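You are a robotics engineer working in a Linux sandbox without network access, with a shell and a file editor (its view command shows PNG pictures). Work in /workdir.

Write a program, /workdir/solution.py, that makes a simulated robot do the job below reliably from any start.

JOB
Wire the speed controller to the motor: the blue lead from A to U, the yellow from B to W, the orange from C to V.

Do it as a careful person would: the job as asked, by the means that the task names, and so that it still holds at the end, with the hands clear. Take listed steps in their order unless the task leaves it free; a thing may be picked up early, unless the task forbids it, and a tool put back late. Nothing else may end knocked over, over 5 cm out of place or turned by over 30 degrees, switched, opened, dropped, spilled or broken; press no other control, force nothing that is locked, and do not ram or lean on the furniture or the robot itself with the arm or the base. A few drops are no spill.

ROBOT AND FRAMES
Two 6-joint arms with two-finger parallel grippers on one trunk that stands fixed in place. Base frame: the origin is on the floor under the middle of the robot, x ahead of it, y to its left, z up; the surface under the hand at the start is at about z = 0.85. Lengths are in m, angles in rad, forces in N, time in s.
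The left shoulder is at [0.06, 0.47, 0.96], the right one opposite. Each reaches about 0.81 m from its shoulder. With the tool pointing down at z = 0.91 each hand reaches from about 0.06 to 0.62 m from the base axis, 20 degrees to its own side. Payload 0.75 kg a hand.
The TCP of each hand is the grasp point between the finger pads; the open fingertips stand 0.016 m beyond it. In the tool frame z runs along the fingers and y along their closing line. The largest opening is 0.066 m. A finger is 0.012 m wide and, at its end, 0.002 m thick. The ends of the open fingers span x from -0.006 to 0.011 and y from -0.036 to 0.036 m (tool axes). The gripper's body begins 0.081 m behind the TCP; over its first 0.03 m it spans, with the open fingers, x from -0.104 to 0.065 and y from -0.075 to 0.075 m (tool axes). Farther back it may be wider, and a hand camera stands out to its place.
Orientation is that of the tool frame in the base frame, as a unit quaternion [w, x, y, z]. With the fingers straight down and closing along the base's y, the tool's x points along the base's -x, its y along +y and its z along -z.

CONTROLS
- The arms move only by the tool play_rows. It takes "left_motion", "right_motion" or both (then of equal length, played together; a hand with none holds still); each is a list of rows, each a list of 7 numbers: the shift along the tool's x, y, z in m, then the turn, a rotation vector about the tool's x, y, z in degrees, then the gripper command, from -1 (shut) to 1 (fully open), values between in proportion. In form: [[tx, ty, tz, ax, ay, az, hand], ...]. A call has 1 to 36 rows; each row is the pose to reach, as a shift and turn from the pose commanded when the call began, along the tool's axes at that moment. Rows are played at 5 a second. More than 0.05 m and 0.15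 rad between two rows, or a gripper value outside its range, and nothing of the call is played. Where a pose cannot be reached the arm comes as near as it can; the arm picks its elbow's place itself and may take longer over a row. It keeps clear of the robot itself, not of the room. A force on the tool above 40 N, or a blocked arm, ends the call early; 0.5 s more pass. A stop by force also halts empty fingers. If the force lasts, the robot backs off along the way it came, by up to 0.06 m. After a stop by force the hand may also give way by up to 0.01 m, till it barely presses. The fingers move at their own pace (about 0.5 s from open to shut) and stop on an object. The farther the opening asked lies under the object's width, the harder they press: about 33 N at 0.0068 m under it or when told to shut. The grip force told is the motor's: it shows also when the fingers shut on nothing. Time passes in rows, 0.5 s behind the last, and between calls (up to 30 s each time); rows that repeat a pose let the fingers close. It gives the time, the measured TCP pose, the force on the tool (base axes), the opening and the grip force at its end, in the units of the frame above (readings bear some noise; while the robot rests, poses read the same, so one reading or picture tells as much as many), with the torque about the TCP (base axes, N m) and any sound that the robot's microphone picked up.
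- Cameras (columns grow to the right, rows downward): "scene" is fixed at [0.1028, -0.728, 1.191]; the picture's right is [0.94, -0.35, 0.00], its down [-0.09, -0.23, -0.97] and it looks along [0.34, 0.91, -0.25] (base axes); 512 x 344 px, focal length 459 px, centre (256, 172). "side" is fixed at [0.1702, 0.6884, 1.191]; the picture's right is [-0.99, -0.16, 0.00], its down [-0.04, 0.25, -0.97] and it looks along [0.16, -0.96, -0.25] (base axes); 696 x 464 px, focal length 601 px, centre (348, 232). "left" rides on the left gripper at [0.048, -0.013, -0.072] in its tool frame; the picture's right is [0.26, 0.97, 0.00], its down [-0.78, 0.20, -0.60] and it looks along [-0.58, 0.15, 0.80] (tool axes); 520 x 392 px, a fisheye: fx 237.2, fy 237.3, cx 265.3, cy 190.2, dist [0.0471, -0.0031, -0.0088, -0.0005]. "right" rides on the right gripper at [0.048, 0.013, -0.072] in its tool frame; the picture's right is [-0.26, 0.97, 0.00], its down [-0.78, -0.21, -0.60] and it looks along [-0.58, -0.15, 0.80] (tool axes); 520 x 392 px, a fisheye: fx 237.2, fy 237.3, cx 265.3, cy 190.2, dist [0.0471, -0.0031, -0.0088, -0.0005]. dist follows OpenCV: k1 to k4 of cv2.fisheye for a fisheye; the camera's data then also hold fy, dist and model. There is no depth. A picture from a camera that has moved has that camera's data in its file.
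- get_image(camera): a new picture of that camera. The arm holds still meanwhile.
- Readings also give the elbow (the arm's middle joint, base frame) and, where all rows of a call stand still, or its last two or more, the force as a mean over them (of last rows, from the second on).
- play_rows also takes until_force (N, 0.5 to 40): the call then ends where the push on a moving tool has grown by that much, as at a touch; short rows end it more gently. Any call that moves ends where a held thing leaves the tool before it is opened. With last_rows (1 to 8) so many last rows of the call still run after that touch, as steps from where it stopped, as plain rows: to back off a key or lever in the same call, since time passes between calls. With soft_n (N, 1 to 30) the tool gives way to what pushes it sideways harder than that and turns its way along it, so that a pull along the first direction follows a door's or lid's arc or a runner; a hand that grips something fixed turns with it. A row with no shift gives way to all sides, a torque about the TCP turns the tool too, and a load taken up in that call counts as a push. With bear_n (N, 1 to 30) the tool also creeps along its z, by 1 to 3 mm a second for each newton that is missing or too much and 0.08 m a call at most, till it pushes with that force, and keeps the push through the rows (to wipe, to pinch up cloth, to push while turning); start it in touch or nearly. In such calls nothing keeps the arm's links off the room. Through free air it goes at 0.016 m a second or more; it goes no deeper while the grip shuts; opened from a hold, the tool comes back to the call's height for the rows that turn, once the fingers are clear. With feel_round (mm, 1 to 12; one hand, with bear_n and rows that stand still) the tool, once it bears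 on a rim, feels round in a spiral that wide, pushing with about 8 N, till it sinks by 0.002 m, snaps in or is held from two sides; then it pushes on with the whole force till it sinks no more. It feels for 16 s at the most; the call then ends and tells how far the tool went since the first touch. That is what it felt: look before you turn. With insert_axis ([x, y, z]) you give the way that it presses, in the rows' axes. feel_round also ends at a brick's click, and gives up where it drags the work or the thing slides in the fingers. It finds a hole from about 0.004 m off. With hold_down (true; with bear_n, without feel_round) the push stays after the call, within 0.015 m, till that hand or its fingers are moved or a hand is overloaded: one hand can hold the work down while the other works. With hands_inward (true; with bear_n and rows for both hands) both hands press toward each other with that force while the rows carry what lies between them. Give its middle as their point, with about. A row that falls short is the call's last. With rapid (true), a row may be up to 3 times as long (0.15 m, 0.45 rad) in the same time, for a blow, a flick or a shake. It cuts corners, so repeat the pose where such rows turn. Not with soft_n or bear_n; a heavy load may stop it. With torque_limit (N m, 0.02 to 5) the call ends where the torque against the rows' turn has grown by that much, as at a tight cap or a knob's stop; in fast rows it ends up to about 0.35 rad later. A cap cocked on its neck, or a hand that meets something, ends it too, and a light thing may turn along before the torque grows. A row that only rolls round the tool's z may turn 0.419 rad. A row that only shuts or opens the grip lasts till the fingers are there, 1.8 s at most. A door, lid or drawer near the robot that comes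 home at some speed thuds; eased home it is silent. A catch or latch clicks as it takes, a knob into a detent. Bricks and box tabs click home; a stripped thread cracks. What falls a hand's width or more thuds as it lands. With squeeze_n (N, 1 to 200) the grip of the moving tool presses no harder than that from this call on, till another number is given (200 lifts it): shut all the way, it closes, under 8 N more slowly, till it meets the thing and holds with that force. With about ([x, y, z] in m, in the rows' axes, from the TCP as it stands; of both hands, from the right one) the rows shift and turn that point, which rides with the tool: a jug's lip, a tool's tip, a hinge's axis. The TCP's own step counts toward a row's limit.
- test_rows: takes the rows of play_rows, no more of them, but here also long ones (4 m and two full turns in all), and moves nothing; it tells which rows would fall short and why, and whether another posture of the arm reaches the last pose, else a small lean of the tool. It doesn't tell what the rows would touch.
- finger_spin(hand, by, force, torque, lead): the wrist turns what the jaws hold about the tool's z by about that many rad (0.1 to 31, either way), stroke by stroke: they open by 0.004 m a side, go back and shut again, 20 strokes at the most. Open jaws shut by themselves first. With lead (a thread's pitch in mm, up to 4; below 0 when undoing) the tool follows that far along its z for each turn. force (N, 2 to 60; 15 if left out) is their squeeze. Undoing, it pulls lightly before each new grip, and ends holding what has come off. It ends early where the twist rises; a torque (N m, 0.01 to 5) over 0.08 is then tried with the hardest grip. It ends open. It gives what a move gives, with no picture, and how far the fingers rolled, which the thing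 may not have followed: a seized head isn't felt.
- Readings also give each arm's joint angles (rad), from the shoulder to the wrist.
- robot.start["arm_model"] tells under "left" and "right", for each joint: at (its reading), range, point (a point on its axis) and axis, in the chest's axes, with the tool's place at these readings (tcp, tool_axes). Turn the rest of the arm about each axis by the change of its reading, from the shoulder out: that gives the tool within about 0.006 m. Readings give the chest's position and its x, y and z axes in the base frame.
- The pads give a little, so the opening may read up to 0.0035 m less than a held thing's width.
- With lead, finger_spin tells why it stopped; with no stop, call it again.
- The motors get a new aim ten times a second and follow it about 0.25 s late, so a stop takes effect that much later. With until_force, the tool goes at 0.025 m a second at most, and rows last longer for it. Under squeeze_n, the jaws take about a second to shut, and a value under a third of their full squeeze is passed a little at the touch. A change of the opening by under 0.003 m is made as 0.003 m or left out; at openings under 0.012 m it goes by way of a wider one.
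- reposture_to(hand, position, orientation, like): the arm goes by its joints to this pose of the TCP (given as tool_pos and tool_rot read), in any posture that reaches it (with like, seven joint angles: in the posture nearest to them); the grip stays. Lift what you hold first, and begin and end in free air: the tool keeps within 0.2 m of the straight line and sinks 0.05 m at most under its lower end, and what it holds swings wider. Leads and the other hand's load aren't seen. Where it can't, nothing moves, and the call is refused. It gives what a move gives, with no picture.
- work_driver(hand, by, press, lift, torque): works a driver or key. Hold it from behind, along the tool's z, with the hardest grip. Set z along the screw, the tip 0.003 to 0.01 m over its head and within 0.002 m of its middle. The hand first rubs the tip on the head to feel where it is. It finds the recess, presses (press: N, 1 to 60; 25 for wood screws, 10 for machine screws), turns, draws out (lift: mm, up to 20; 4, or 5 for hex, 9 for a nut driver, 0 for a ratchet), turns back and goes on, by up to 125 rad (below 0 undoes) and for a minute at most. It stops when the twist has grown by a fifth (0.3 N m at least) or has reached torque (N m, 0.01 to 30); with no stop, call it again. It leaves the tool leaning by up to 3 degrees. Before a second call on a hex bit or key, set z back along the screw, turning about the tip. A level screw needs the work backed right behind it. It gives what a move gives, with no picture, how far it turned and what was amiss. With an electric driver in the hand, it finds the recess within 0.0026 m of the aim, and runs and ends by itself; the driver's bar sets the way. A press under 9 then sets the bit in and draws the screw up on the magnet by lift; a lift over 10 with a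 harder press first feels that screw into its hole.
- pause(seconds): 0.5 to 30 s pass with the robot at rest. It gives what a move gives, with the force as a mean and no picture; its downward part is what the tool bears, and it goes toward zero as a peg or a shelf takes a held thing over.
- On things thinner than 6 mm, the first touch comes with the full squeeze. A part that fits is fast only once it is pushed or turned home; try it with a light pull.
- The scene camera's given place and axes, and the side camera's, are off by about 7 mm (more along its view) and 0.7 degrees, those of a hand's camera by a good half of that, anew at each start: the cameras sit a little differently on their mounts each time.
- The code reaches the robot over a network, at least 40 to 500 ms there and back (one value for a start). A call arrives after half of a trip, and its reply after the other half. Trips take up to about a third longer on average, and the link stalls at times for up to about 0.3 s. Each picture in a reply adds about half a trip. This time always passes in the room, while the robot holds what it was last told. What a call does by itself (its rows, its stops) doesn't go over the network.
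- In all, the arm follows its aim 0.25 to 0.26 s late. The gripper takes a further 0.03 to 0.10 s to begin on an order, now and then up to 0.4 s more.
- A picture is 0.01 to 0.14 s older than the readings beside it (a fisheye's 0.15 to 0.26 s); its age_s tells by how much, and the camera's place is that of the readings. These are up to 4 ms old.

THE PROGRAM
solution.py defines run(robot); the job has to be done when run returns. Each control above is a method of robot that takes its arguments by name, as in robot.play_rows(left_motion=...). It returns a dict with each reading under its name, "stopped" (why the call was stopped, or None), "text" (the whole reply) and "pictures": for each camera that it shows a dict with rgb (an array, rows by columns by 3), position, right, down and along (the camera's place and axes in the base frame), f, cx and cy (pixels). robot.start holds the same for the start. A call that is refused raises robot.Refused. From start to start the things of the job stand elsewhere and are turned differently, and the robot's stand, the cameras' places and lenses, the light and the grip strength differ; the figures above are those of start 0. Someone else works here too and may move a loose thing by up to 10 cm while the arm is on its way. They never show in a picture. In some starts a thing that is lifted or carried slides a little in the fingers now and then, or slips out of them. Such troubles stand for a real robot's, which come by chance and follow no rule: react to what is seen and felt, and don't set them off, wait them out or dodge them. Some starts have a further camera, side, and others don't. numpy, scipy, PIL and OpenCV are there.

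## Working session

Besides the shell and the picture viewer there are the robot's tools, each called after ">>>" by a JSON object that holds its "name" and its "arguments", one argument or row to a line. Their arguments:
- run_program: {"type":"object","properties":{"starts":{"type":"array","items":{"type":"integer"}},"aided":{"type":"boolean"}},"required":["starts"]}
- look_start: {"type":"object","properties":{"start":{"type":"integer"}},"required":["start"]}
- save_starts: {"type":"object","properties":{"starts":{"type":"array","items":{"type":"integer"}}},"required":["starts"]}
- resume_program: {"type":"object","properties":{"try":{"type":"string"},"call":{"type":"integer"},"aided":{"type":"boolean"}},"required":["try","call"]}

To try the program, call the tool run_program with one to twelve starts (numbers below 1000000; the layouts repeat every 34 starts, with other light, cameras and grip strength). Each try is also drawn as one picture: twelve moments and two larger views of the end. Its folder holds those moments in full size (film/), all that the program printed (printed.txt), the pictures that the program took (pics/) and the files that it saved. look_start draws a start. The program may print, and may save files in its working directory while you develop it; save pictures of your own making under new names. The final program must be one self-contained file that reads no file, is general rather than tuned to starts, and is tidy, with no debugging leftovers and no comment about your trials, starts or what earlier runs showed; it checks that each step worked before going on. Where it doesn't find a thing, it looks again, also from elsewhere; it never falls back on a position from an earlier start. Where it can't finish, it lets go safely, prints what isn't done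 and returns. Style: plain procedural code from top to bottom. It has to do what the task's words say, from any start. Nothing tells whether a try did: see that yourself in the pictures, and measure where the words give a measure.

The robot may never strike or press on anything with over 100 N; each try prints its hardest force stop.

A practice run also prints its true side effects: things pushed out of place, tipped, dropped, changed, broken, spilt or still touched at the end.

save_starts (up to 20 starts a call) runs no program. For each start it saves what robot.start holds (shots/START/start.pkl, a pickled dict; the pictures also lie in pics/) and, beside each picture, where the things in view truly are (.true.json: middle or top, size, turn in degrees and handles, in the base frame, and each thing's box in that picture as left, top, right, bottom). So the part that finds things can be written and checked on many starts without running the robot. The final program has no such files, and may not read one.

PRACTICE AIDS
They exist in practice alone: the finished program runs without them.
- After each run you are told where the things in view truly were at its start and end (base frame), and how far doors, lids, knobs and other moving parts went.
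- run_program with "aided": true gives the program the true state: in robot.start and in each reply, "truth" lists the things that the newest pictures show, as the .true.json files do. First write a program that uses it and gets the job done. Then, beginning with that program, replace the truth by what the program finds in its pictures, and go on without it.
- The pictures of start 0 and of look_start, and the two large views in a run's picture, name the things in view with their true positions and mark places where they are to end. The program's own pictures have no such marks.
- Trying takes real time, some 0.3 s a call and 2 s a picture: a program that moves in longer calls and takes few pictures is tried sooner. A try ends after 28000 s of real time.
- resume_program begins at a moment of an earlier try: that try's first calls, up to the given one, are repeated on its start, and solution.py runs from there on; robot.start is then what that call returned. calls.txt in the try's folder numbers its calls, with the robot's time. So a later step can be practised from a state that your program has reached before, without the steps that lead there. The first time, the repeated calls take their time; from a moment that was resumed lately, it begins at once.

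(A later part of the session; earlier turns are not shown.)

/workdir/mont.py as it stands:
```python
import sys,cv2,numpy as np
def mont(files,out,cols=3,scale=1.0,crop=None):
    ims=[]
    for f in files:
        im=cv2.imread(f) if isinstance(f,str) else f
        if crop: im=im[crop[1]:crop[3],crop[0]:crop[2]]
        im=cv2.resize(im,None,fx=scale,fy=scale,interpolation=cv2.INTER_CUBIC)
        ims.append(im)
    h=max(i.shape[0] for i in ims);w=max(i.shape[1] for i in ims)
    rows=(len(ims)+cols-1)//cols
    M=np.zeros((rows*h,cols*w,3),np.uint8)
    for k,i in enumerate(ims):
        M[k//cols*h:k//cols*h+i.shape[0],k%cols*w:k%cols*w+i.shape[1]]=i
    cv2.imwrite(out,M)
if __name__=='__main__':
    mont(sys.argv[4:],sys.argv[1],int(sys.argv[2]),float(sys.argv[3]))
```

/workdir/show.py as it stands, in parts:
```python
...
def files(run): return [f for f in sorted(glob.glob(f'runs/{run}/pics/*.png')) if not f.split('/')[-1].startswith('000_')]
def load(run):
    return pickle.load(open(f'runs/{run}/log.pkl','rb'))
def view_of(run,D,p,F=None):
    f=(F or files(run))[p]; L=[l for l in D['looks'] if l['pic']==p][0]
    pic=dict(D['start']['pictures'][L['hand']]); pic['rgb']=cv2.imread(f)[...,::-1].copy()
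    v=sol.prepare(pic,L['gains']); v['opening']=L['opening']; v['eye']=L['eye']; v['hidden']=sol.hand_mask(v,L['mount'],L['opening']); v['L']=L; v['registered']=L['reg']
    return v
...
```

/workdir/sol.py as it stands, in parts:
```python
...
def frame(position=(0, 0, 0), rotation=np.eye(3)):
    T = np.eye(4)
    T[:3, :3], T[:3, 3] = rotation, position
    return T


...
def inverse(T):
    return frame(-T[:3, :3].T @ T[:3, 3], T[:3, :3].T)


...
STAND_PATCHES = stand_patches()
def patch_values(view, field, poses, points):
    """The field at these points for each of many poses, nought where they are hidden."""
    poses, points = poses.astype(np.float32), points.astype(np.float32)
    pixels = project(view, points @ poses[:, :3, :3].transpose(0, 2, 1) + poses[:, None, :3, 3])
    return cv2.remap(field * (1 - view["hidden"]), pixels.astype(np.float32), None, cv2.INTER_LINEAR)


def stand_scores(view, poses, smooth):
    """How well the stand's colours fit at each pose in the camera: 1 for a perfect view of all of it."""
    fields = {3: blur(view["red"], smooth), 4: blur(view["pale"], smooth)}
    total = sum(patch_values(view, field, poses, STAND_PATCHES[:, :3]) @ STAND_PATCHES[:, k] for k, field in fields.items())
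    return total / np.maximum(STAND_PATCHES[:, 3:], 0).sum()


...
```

```bash
cd /workdir && cat > tr.py <<'E'
import sys,re
for f in sys.argv[1:]:
    print(f); o=''
    for l in open(f'runs/{f}/trace.txt'):
        l=re.sub(r'^\[.*?\] *','',l.rstrip()); l=re.sub(r' +',' ',l).replace('[ ','[').replace(' ]',']')
        if l.startswith('trial'): print(o); o=l[6:]
        elif l.startswith('tip'):
            m=re.findall(r'\[.*?\]',l); o+=' '+(m[1] if len(m)==3 else 'e'+m[0])+('F'+m[-1]+'e'+m[0] if o.count('[')==1 else '')
        elif not l.startswith(('camera','find','pick','press')): o+='\n   '+l[:330]
    print(o)
E
python3 tr.py 014_start0 014_start7 014_start20 014_start3
```

```text
014_start0

   SURVEY orange (-79,18,7 -5d) (-79,-79,8 -5d) stand [453.9 -9.7 2.9]
C amp 0 F 4 dz 0 [-4.7 2. -0.8] [3.3 -0.6 0.6]F[-7.2 7.1 -0.6]e[4.6 0.4 0.3]
C amp 1.8 F 4 dz 0 [-4.7 3. -0.3] [5.2 0.4 -0.5]F[-6.9 6.5 3.8]e[5.2 0.1 -0.3]
C amp 0 F 4 dz 1.5 [-4.7 2.6 2.2] [4.3 0.4 0.2]F[-6.7 8.9 -0.8]e[4.6 0.4 -0.3]
C amp 1.8 F 4 dz 1.5 [-3.7 3. 0.6] [6.3 0.4 -0.3]F[-4.9 5.9 -1.7]e[6.9 0.2 -1.3]
C amp 0 F 4 dz -1.5 [-3.7 2. 1.4] [3.3 0.4 -0.4]F[-5.4 5.6 1.5]e[4.5 0.3 -0.8]
C amp 1.8 F 4 dz -1.5 [-5.7 0.6 1.4] [7.3 0. 0.2]F[-0.9 1.7 -8.]e[7.5 0.6 -1.2]
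C amp 1.8 F 7 dz 0 [-2.7 2. 1.4] [8.2 0. -0.7]F[0.2 0.5 -13.3]e[7.8 0.6 -1.6]
C amp 0 F 7 dz 0 [-4.7 3.6 -2.] [4.3 0. -0.2]F[-5.8 5. -0.4]e[4.7 0.3 -1.5]
C amp 1.8 F 4 dz 0 [-5.7 1.6 -0.7] [-0.7 -8. 4.4]F[-1.2 -2.7 -2.7]e[-0.6 -7.5 3.5]
C amp 1.8 F 4 dz 0 [-3.7 2. 1.4] [6.3 0. 0.2]F[-0.6 2.6 -9.6]e[5.7 0.4 -0.6]
   push True [0.6 -0.1 0.3]F[-6.2 2.1 -1.5] [2.2 -0. -0.2]F[-9.6 3.2 -0.9] [2.6 -0.1 -0.3]F[-12.2 3.3 1.] [3.3 -0.2 -0.4]F[-15.8 6.5 -1.4] [3.7 -0.1 -0.5]F[-18.2 5.8 -1.5] [7.8 0.1 -0.8]F[-17.7 3.3 -2.9] [7.9 -0.4 -0.4]F[-5.9 4.7 5.3] [14.3 0.4 0.2]
   SURVEY orange (-78,-86,8 -33d) stand [453.4 -8.5 8.4]
V amp 0 F 4 dz 0 [-6.7 -3. -0.7] [2.3 1. 0.3]F[-4. -2.7 -0.7]e[3. 2.1 -1.]
V amp 1.8 F 4 dz 0 [-5.7 -5. -0.2] [0.3 -0.4 0.3]F[-0.9 1.3 -4.2]e[1.7 1.7 -0.9]
V amp 0 F 4 dz 1.5 [-6.7 -6. 4.3] [1.3 -0.4 0.]F[-4.8 -3.5 -1.2]e[2.3 2.3 -1.1]
V amp 1.8 F 4 dz 1.5 [-5.7 -4. 1.8] [-0.7 4. 3.3]F[-1.6 1.4 -3.1]e[-0.3 5. 1.5]
V amp 0 F 4 dz -1.5 [-4.9 -4. 1.] [3.3 1. 0.3]F[-4.7 -2.7 -0.7]e[3.4 2.5 -1.7]
V amp 1.8 F 4 dz -1.5 [-4.8 -4.6 0.7] [4.3 0.6 -0.2]F[-1.3 -1.4 -7.5]e[5.1 1.7 -0.]
V amp 1.8 F 7 dz 0 [-4.7 -4. 0.] [3.3 1. 0.3]F[-2.3 1.2 -7.8]e[4.4 1.5 0.4]
V amp 0 F 7 dz 0 [-4.7 -4. -2.] [3.3 1. 0.3]F[-5. -2.3 -2.7]e[4.3 1.6 0.1]
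V amp 1.8 F 4 dz 0 [-4.7 -4. -1.] [3.3 -0.4 0.]F[-0.9 0.3 -7.8]e[4.6 1.7 -0.2]
   push True [1.3 0. 0.4]F[-6.9 -1.2 -1.6] [4.5 -0.2 0.]F[-6.6 0.1 -2.5] [6.8 -0.1 0.4]F[-10.7 -1.4 -2.5] [10.4 0. 0.7]F[-11.9 -0.2 -3.2] [10.8 -0. 0.7]F[-6.7 -3.8 1.3] [14.3 -0.4 0.]
   real 682 cpu 22
014_start7

   SURVEY orange (-75,27,7 -4d) (-74,-70,7 -6d) stand [400.1 40.7 20.7]
C amp 0 F 4 dz 0 [-4.7 5. -0.8] [3.3 0.4 -0.3]F[-7.4 7.5 0.9]e[3.5 -0.7 0.8]
C amp 1.8 F 4 dz 0 [-4.7 3. -0.3] [4.2 0.4 0.3]F[-3.3 3. -2.7]e[4.4 -0.9 0.7]
C amp 0 F 4 dz 1.5 [-2.7 4. -0.3] [3.3 0. 0.2]F[-8.6 8.6 0.7]e[3.4 -0.7 0.5]
C amp 1.8 F 4 dz 1.5 [-6.7 6. -1.8] [3.2 0.4 0.3]F[-3.6 2.9 -8.3]e[3.7 -0.3 0.7]
C amp 0 F 4 dz -1.5 [-2.7 2. -1.3] [4.3 0.4 -0.3]F[-9. 9.7 4.]e[4.2 -0.3 0.6]
C amp 1.8 F 4 dz -1.5 [-3.7 2.6 -3.3] [3.3 0. 0.2]F[-1.4 2.7 -10.1]e[4.1 -0.4 0.4]
C amp 1.8 F 7 dz 0 [-6.7 3. 1.2] [4.2 0. -0.1]F[-6. 4.8 -2.4]e[4.7 -0.2 -0.2]
C amp 0 F 7 dz 0 [-3.7 1.6 -0.8] [3.3 0. -0.3]F[-7.9 6.4 1.8]e[4.1 -0.2 0.2]
C amp 1.8 F 4 dz 0 [-3.7 4. -0.4] [3.3 0.4 -0.3]F[-3.4 4.5 -5.8]e[4. -0.3 0.1]
   push False [1.1 0. 0.1]F[-8.9 4.4 2.4] [2.2 0.2 0.5]F[-9.5 4.9 0.4] [4.1 0.4 0.3]F[-10.9 1.6 -2.6] [4.7 0.4 0.6]F[-15.1 4. -0.1] [5.2 0.2 0.8]F[-16.9 4.7 1.4] [5.6 0.5 0.8]F[-22.7 5.6 0.8] [6.6 0.3 0.8]F[-25.9 7.4 1.3] [7.7 0.5 0.7]F[-27.9 7.2 0.5] [7.3 -0.5 0.5]F[-6. 4.7 6.] [10.3 0.4 0.2]
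C amp 1.8 F 4 dz 0 [-6.2 2. -5.1] [4.3 0.4 -0.3]F[-2.8 3.2 -6.2]e[4.4 0.3 0.6]
   push False [0.1 0.3 0.4]F[-10.2 5.6 0.7] [2.3 0.4 0.4]F[-9.8 4.5 1.3] [3.5 0.4 0.4]F[-14.7 5.9 2.6] [3.6 0.5 0.6]F[-19.8 8.2 2.7] [3.7 0.5 0.6]F[-21.9 7.8 3.7] [3.8 0.6 0.8]F[-21.9 4.9 2.8] [4.4 0.8 0.8]F[-23.6 5.8 3.4] [5.8 0.9 0.6]F[-28.8 6.5 1.5] [5.4 -0.2 0.3]F[-8.6 7.1 5.3] [10.3 0.4 0.2]
C amp 1.8 F 4 dz 0 [-6. 3. -3.8] [4.2 -0.6 -0.1]F[-6.3 6.2 0.2]e[4.2 0.1 0.3]
   push False [-0. 0.5 0.3]F[-12.6 8.7 1.7] [0.3 0.8 0.7]F[-11.9 6.1 4.1] [2. 0.9 0.7]F[-13.2 4.8 4.4] [2. 1. 0.7]F[-16. 4.7 2.] [2.2 1.2 0.7]F[-22.9 8.9 0.4] [2.1 1.3 0.9]F[-27.2 9.3 2.4] [2.3 1.3 1.]F[-27.2 8.5 2.6] [2.3 1.2 1.]F[-29.6 9.2 4.8] [2.3 0.3 0.4]F[-7.6 6.3 8.7] [7.2 -0.2 -0.7]
   SURVEY orange (0,64,6 6d) (-72,-78,7 -35d) stand [399.3 41.4 12.4]
   Traceback (most recent call last):
    File "/workdir/rec.py", line 89, in main
    try: f(Rec(robot))
    ~^^^^^^^^^^^^
    File "solution.py", line 26, in exp
    if sol.pick(cell,arm,'orange',plug,grip): break
    ~~~~~~~~^^^^^^^^^^^^^^^^^^^^^^^^^^^^^
    File "/workdir/rec.py", line 26, in g
    r=f(*a,**k)
    File "/workdir/sol.py", line 968, in pick
    plug = refind_plug(look(cell, arm), colour, plug, spread) if move(cell, arm, grasp(height)) else None
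    ~~~~~^^^^^^^^
    File "/workdir/sol.py", line 964, in <lambda>
    grasp = lambda height: shifted(level(plug) @ grip_on(*grip), height * Z)
    ~~~~~~~^^^^^^^
   TypeError: sol.grip_on() argument after * must be an iterable, not NoneType
   real 460 cpu 16
014_start20

   SURVEY orange (-62,50,7 15d) (-47,-46,7 15d) stand [398.4 -46.5 4.4]
C amp 0 F 4 dz 0 [-4.7 5.6 -0.4] [3.3 0. -0.3]F[-6.7 8.9 1.1]e[3.5 -1.3 1.]
C amp 1.8 F 4 dz 0 [-4.7 4.6 -0.3] [4.3 0.4 -0.4]F[-8.2 10. 1.1]e[3.9 -1.4 1.4]
C amp 0 F 4 dz 1.5 [-4.8 5. -1.7] [2.2 0. -0.5]F[-7.5 7.7 1.]e[2.7 -2.9 2.]
C amp 1.8 F 4 dz 1.5 [-3.8 6. -0.1] [3.3 0. 0.]F[-5.7 5.3 -2.3]e[3.1 -2.2 2.7]
C amp 0 F 4 dz -1.5 [-3.9 4.6 -5.] [-0.8 -1. -5.1]F[-9. 8.5 -0.2]e[-2.5 -5.3 -3.5]
C amp 1.8 F 4 dz -1.5 [-2.8 5.6 -2.7] [-0.8 -2.4 -5.7]F[-7.2 6. -1.1]e[-2.8 -5.5 -3.6]
C amp 1.8 F 7 dz 0 [-1.8 6. -2.7] [-0.8 -1. -6.1]F[-9.1 3.6 -0.5]e[-2.6 -5.2 -3.9]
C amp 0 F 7 dz 0 [-2.8 5.6 -1.1] [-0.8 0. -4.7]F[-13.3 9.8 0.]e[-2.7 -3.9 -3.3]
C amp 1.8 F 4 dz 0 [-3.7 5.6 -3.3] [3.3 0. 0.]F[-6.6 4.8 -1.]e[2.9 -3.7 2.2]
C amp 1.8 F 4 dz 0 [-3.8 6.6 -1.5] [2.3 0. 0.]F[-6. 5.4 -2.1]e[-0.3 -4.3 1.3]
C amp 1.8 F 4 dz 0 [-1.7 6.6 -1.8] [3.3 -0.4 -0.2]F[-6.3 5.8 -3.]e[1.6 -4.6 0.3]
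   SURVEY orange (-28,45,7 -4d) (-47,-49,8 -4d) stand [396.7 -47.5 4.9]
V amp 0 F 4 dz 0 [-7.7 -4. -0.2] [1.3 0.6 -0.2]F[-5.9 -4.3 -0.1]e[2.8 2.6 -1.9]
V amp 1.8 F 4 dz 0 [-5.8 -5. 0.7] [1.3 -0.4 0.4]F[-1.7 0.1 -7.5]e[2.6 2.2 -1.1]
V amp 0 F 4 dz 1.5 [-6.7 -4. 3.3] [0.3 0.6 0.4]F[-3.8 -3.1 -0.9]e[2.1 2.3 -1.1]
V amp 1.8 F 4 dz 1.5 [-5.7 -4. 4.3] [1.3 -0.4 0.]F[-0.7 0.6 -7.5]e[3.1 2.7 -1.5]
V amp 0 F 4 dz -1.5 [-7.7 -5. -0.7] [2.3 0.6 -0.2]F[-7.9 -6.6 2.6]e[3.8 2.7 -1.6]
V amp 1.8 F 4 dz -1.5 [-5.8 -4. 0.7] [1.3 0.6 -0.2]F[-2.1 0.2 -6.8]e[3.7 2.1 -1.]
V amp 1.8 F 7 dz 0 [-5.7 -6. 0.8] [2.3 0.6 0.]F[-3.8 0.1 -7.5]e[4.6 1.8 0.1]
V amp 0 F 7 dz 0 [-6.7 -5.4 -1.] [2.3 0.6 -0.2]F[-7.4 -5. -1.5]e[4.7 1.6 0.2]
V amp 1.8 F 4 dz 0 [-6.7 -3. 0.] [1.3 0.6 -0.2]F[-2.4 -0.2 -6.5]e[3.5 1.5 0.2]
   push False [1.5 -0.1 -0.1]F[-6.5 -2.9 1.2] [2.5 -0.1 0.1]F[-11.4 -4.7 0.3] [6.1 -0.3 0.5]F[-9. 0.1 -2.4] [7. -0.2 0.5]F[-17.4 -3.7 1.2] [7.9 -0.2 0.4]F[-21.8 -4.8 1.7] [8.4 -0.2 0.6]F[-23.8 -8.4 2.6] [9. -0.2 0.6]F[-26.3 -7.9 3.1] [10.3 -0.3 0.7]F[-26.1 -5.7 -1.] [10.3 -0. 0.7]F[-11.9 -9.2 5.3] [10.3 0.6 0.4]
V amp 1.8 F 4 dz 0 [-8.2 -4.4 -7.1] [1.3 1. -0.2]F[-0.9 -0.4 -7.]e[4. 1.5 -0.1]
   push True [1. -0.2 0.1]F[-7. -1.7 -2.8] [1.9 -0.1 -0.1]F[-10.9 -2.8 -1.5] [4.5 -0.2 0.3]F[-8.3 0.7 -3.3] [7.2 0.2 0.]F[-14.9 -3.2 -1.] [8.8 -0.1 0.5]F[-22.4 -4.8 0.6] [9. 0. 0.5]F[-24.2 -7.6 2.7] [12.4 0.1 0.3]F[-19.6 -3.1 -1.2] [12.9 0. 0.5]F[-5.1 -2.3 0.9] [14.3 -0. 0.4]
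   real 786 cpu 25
014_start3

   SURVEY orange (-107,10,8 34d) (-60,-73,8 35d) stand [445.3 24.7 33.5]
   refind failed 0.003 0.52
C amp 0 F 4 dz 0 [-3.8 3.1 0.6] [4.1 -0.7 0.2]F[-8.3 7.4 0.5]e[3.9 -0.6 0.2]
C amp 1.8 F 4 dz 0 [-5.8 2.1 0.2] [5.1 -0.7 -0.3]F[-3.4 3.7 -9.7]e[5.7 -0.1 -0.1]
C amp 0 F 4 dz 1.5 [-4.8 2.1 0.6] [3.1 -1.1 0.]F[-6.3 6.2 -1.6]e[3.5 0.1 -0.2]
C amp 1.8 F 4 dz 1.5 [-2.8 1.6 0.6] [4.1 -0.1 -0.1]F[-0.1 -1.1 -5.8]e[3.6 -0.3 -0.2]
C amp 0 F 4 dz -1.5 [-3.8 1.6 -2.] [3.1 -1.1 0.4]F[-5.3 5.9 1.4]e[3.4 -0.4 -0.7]
C amp 1.8 F 4 dz -1.5 [-2.8 4. -0.6] [4.1 -0.7 0.]F[-3.5 3.9 -3.1]e[4.3 -0.1 0.6]
C amp 1.8 F 7 dz 0 [-3.8 2.1 -0.4] [8.2 -0.2 0.6]F[0.3 -1.8 -5.1]e[7.2 -0.3 -0.8]
C amp 0 F 7 dz 0 [-2.8 2.6 0.8] [4.1 -0.7 0.]F[-8.2 6.3 -0.5]e[3.9 -0.3 -0.2]
C amp 1.8 F 4 dz 0 [-2.8 4. -1.] [6.1 -1.1 0.6]F[-0.2 1.1 -5.]e[5.6 -0.4 -2.1]
   push True [0.4 -0. 0.3]F[-6.3 2.2 -1.6] [2.4 -0.1 0.1]F[-11. 4.1 -2.3] [3.4 -0.5 0.2]F[-12.4 3.4 -0.5] [4.3 -0.5 0.3]F[-15.6 3.6 -0.4] [4.7 -0.5 0.2]F[-18.5 4.5 1.8] [8.4 -0.1 -0.1]F[-18.4 1.3 -3.3] [7.9 -0.5 0.2]F[-7.2 6. 2.4] [14.2 0.2 -0.4]
   SURVEY orange (-56,-84,8 -27d) stand [439.9 23.3 31.3]
V amp 0 F 4 dz 0 [-5.3 -2.5 3.3] [1.7 -0.1 0.7]F[-6.4 -3.6 -1.6]e[2.2 3. -1.9]
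V amp 1.8 F 4 dz 0 [-6.4 -4.9 3.7] [0.7 -0. 0.7]F[-1.9 0.1 -6.5]e[1.5 2.8 -1.4]
V amp 0 F 4 dz 1.5 [-5.3 -3.9 3.7] [0.8 -0. 1.3]F[-7.4 -4.8 -2.1]e[0.9 2.5 -0.6]
V amp 1.8 F 4 dz 1.5 [-5.3 -4.9 3.3] [-0.3 1. 2.7]F[-4. -1.4 -3.9]e[0.4 3. 1.2]
V amp 0 F 4 dz -1.5 [-6.3 -4.5 -0.7] [3.8 -0.1 -0.2]F[-4.4 -4.1 1.]e[4.4 1.3 0.1]
V amp 1.8 F 4 dz -1.5 [-4.3 -5. -2.4] [2.8 0.3 0.3]F[-0.2 0.5 -7.4]e[3.4 2.8 -2.]
V amp 1.8 F 7 dz 0 [-4.3 -3.5 3.7] [1.7 -0.1 1.1]F[-4.5 0.7 -8.2]e[2. 2.2 -1.3]
V amp 0 F 7 dz 0 [-5.3 -5.9 1.3] [0.7 -1. 0.3]F[-6.8 -2.6 -2.8]e[1.6 2.1 -1.5]
V amp 1.8 F 4 dz 0 [-5.3 -5.9 0.3] [1.8 -0.1 0.3]F[-0.5 1.6 -8.5]e[2.1 2.6 -1.8]
V amp 1.8 F 4 dz 0 [-5.4 -5.9 2.7] [2.7 -0.1 -0.3]F[1.7 4.2 -9.8]e[2.8 3.1 -2.4]
   push False [2.2 -0.1 0.3]F[-6.3 -0.8 -2.1] [3.7 -0.3 0.7]F[-10.1 -2.6 -0.2] [5.8 -0.4 0.7]F[-11.8 -1.3 -0.3] [6.4 -0.2 1.1]F[-19.6 -7.9 3.3] [6.8 -0.3 1.3]F[-24.4 -8.7 3.2] [7. -0.2 1.5]F[-26.1 -8.9 2.9] [7.3 -0.3 1.5]F[-30.9 -12.4 4.9] [7.7 -0.4 1.7]F[-31.5 -10. 4.3] [7.7 0. 1.4]F[-10.7 -9.9 10.4] [8.7 -0.2 0.7]
V amp 1.8 F 4 dz 0 [-4.3 -5. -0.8] [2.8 -0.1 0.3]F[1.3 2.6 -9.4]e[2.7 2. -1.5]
   push True [2.6 0.4 -0.2]F[-7. -1.6 -1.1] [3.6 0.4 0.4]F[-9.9 -3.3 -0.4] [7.1 0.2 0.5]F[-13.2 -2.9 0.] [7.5 0.4 0.8]F[-20.6 -6.7 2.6] [7.6 0.3 1.]F[-22.5 -6.4 1.3] [8. 0.3 1.1]F[-24.2 -7.4 1.7] [10.1 0.3 1.2]F[-24. -3.8 -0.5] [13.8 -0.2 1.5]F[-25.7 -2.4 0.5] [13.9 0.2 1.4]F[-9.7 -8. 3.8] [15.8 -0.3 0.4]
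   real 799 cpu 23
```

```bash
cd /workdir && grep -n "tip" runs/014_start20/trace.txt | sed -n '2p;8p;20p;26p' | cut -c1-120; grep "refind failed" runs/014_start3/trace.txt; python3 show.py 014_start20 18 24 36 50 -c 2 -s 1.6 -f
```

```text
10:[53 p19 82s]       tip [ 3.5 -1.3  1. ] [ 3.3  0.  -0.3] sh 0.94 41 [-6.7  8.9  1.1]
19:[71 p25 117s]       tip [ 3.1 -2.2  2.7] [3.3 0.  0. ] sh 0.85 40 [-5.7  5.3 -2.3]
37:[107 p37 189s]       tip [-0.3 -4.3  1.3] [2.3 0.  0. ] sh 0.77 16 [-6.   5.4 -2.1]
50:[155 p52 276s]       tip [ 2.6  2.2 -1.1] [ 1.3 -0.4  0.4] sh 0.71 113 [-1.7  0.1 -7.5]
[32 p12 55s]       refind failed 0.003 0.52
```

View /workdir/v/a.png

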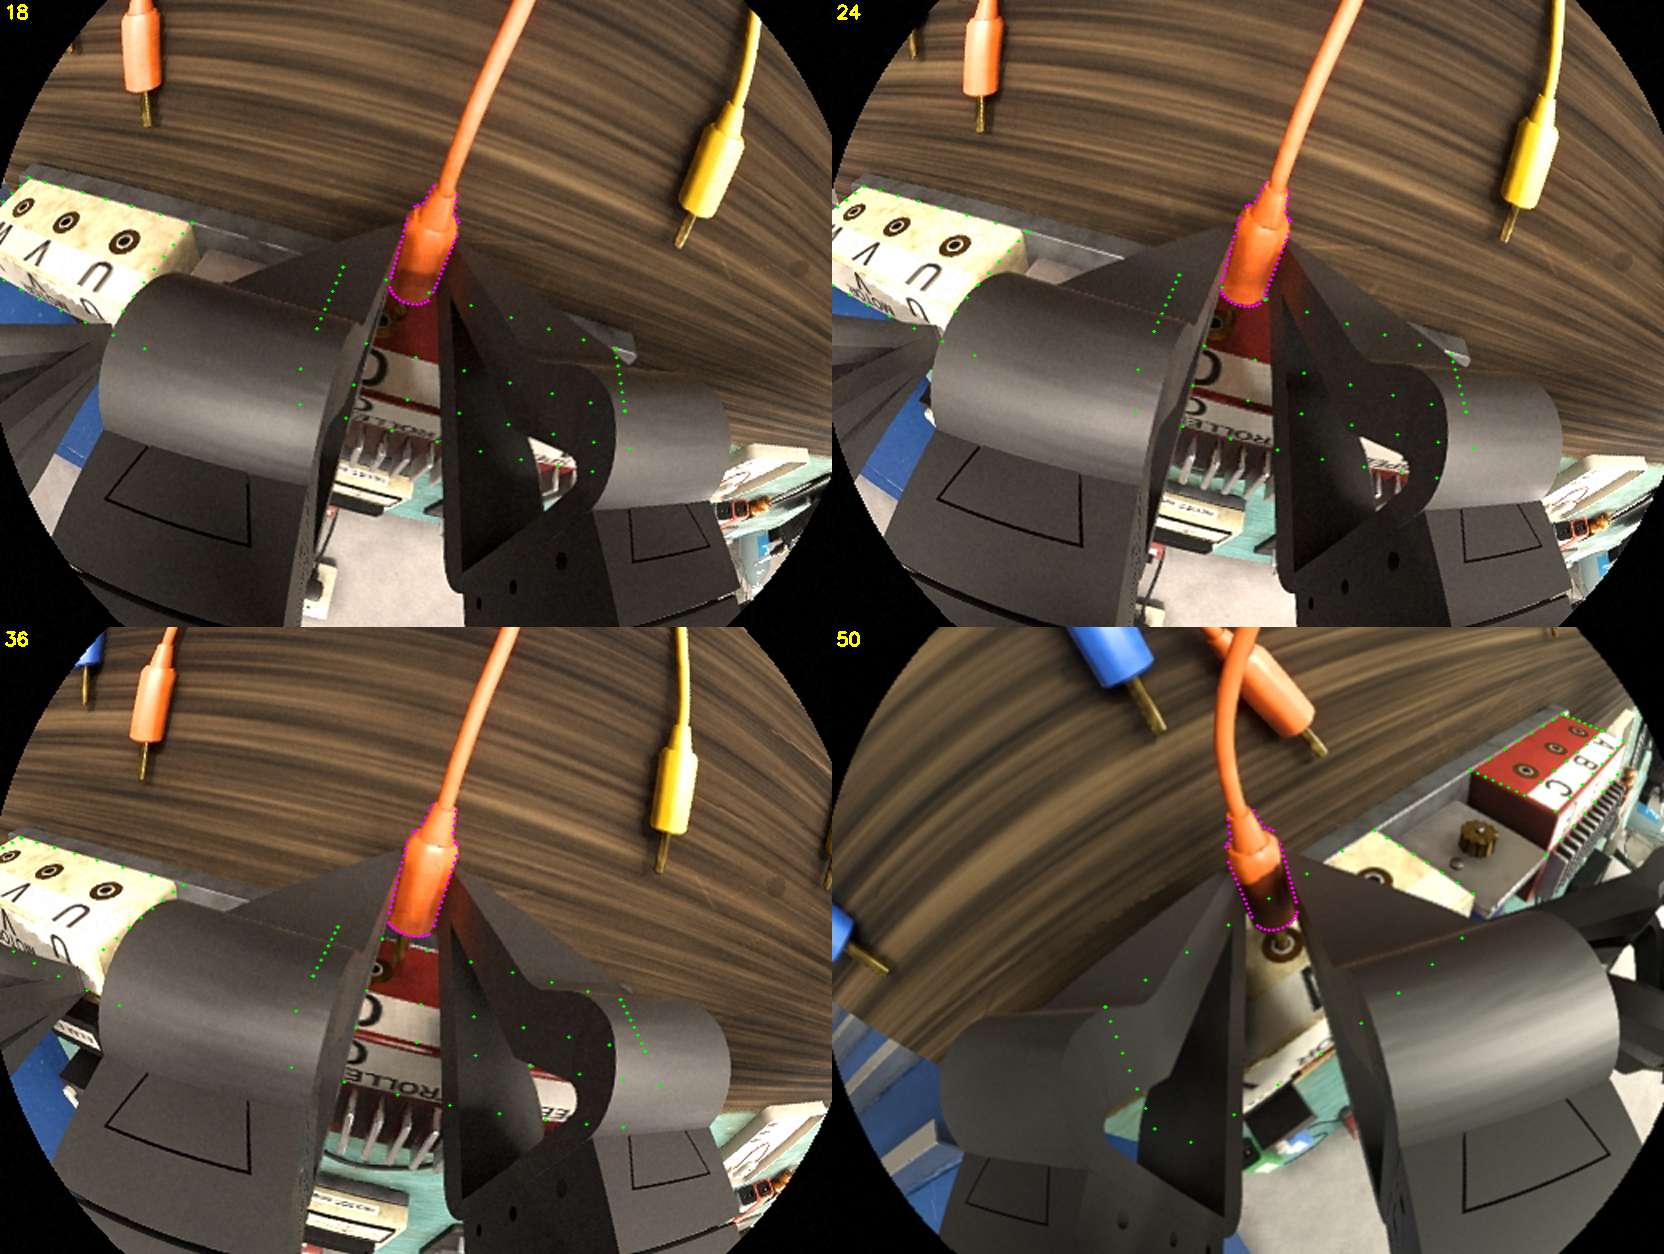

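```bash
cd /workdir && cat > t15.py <<'E'
import sys,numpy as np,sol,show
from sol import *
np.set_printoptions(linewidth=200,precision=2,suppress=True)
R={}
for run in sys.argv[1:]:
    D=show.load(run); F=show.files(run)
    for L in D['looks'][::2]:
        if not L['reg']: continue
        v=show.view_of(run,D,L['pic'],F); T=inverse(v['eye'])@L['stand']
        poses=np.array([T@frame(y*Y) for y in (0,0.018,-0.018,0.036,-0.036)])
        vis=patch_values(v,np.ones_like(v['hidden']),poses,STAND_PATCHES[:,:3])@np.maximum(STAND_PATCHES[:,3:],0).sum(1)/np.maximum(STAND_PATCHES[:,3:],0).sum()
        R.setdefault(L['by'],[]).append([vis[0],L['share'],*(stand_scores(v,poses,1)/np.maximum(vis,0.05))])
for k,r in R.items():
    r=np.array(r); print(k,len(r))
    for q in (0,10,50,90,100): print('  ',q,np.percentile(r,q,0),'margin %.2f'%np.percentile(r[:,2]-r[:,3:].max(1),q))
E
python3 t15.py 014_start0 014_start7 014_start20 014_start3 013_start25 012_start0; python3 show.py 013_start7 35 36 -s 1.3; grep SURVEY runs/013_start7/trace.txt | head -4
```

```text
look_from 46
   0 [ 0.1   0.8   0.47  0.31 -0.92  0.28  0.07] margin -0.04
   10 [0.86 0.92 0.63 0.45 0.37 0.43 0.25] margin 0.13
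   50 [0.99 1.   0.75 0.53 0.48 0.48 0.37] margin 0.22
   90 [1.   1.06 0.87 0.57 0.61 0.56 0.54] margin 0.29
   100 [1.   1.07 0.92 0.59 0.62 0.58 0.56] margin 0.30
pick 47
   0 [ 0.06  0.82  0.34 -1.02 -0.87 -1.38 -1.42] margin -0.38
   10 [ 0.13  0.88  0.43 -0.3  -0.21 -0.88 -0.41] margin -0.12
   50 [0.25 1.   0.68 0.47 0.41 0.49 0.33] margin 0.08
   90 [0.49 1.08 0.88 0.78 0.72 0.84 0.62] margin 0.27
   100 [0.59 1.14 0.94 0.97 0.81 0.94 0.87] margin 0.43
press_stand 8
   0 [0.42 0.68 0.24 0.14 0.13 0.18 0.07] margin 0.03
   10 [0.46 0.75 0.34 0.21 0.2  0.23 0.09] margin 0.04
   50 [0.6  0.95 0.52 0.45 0.34 0.44 0.29] margin 0.07
   90 [0.71 1.01 0.67 0.54 0.44 0.52 0.35] margin 0.17
   100 [0.71 1.1  0.71 0.65 0.47 0.6  0.38] margin 0.20
watch 103
   0 [ 0.08  0.59 -0.37 -0.78 -0.61 -2.04 -1.31] margin -0.28
   10 [ 0.09  0.82  0.16  0.07  0.04  0.01 -0.05] margin -0.04
   50 [0.26 0.92 0.6  0.43 0.23 0.4  0.23] margin 0.12
   90 [0.66 1.   0.74 0.57 0.52 0.49 0.47] margin 0.19
   100 [0.69 1.03 0.86 0.65 0.72 0.58 0.65] margin 0.32
look_at_stand 13
   0 [ 0.19  0.75  0.32  0.06 -0.04  0.06 -0.41] margin -0.01
   10 [ 0.21  0.77  0.4   0.15  0.08  0.2  -0.07] margin 0.02
   50 [0.32 0.89 0.58 0.36 0.31 0.35 0.17] margin 0.12
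   90 [0.65 1.   0.69 0.51 0.45 0.48 0.49] margin 0.20
   100 [0.68 1.03 0.8  0.55 0.78 0.5  0.71] margin 0.33
[25 p9 38s] SURVEY blue (-48,-106,8 -6d) (-51,-201,8 -6d) stand [400.2  41.7  20.2]
[47 p16 71s] SURVEY blue (-71,-6,8 34d) (-52,-206,8 -27d) stand [400.4  40.5  22.1]
[98 p32 150s] SURVEY blue (-45,9,8 -7d) stand [397.1  37.4  10.8]
[167 p57 252s] SURVEY blue (-51,126,8 33d) stand [398.9  39.9   1.1]
```

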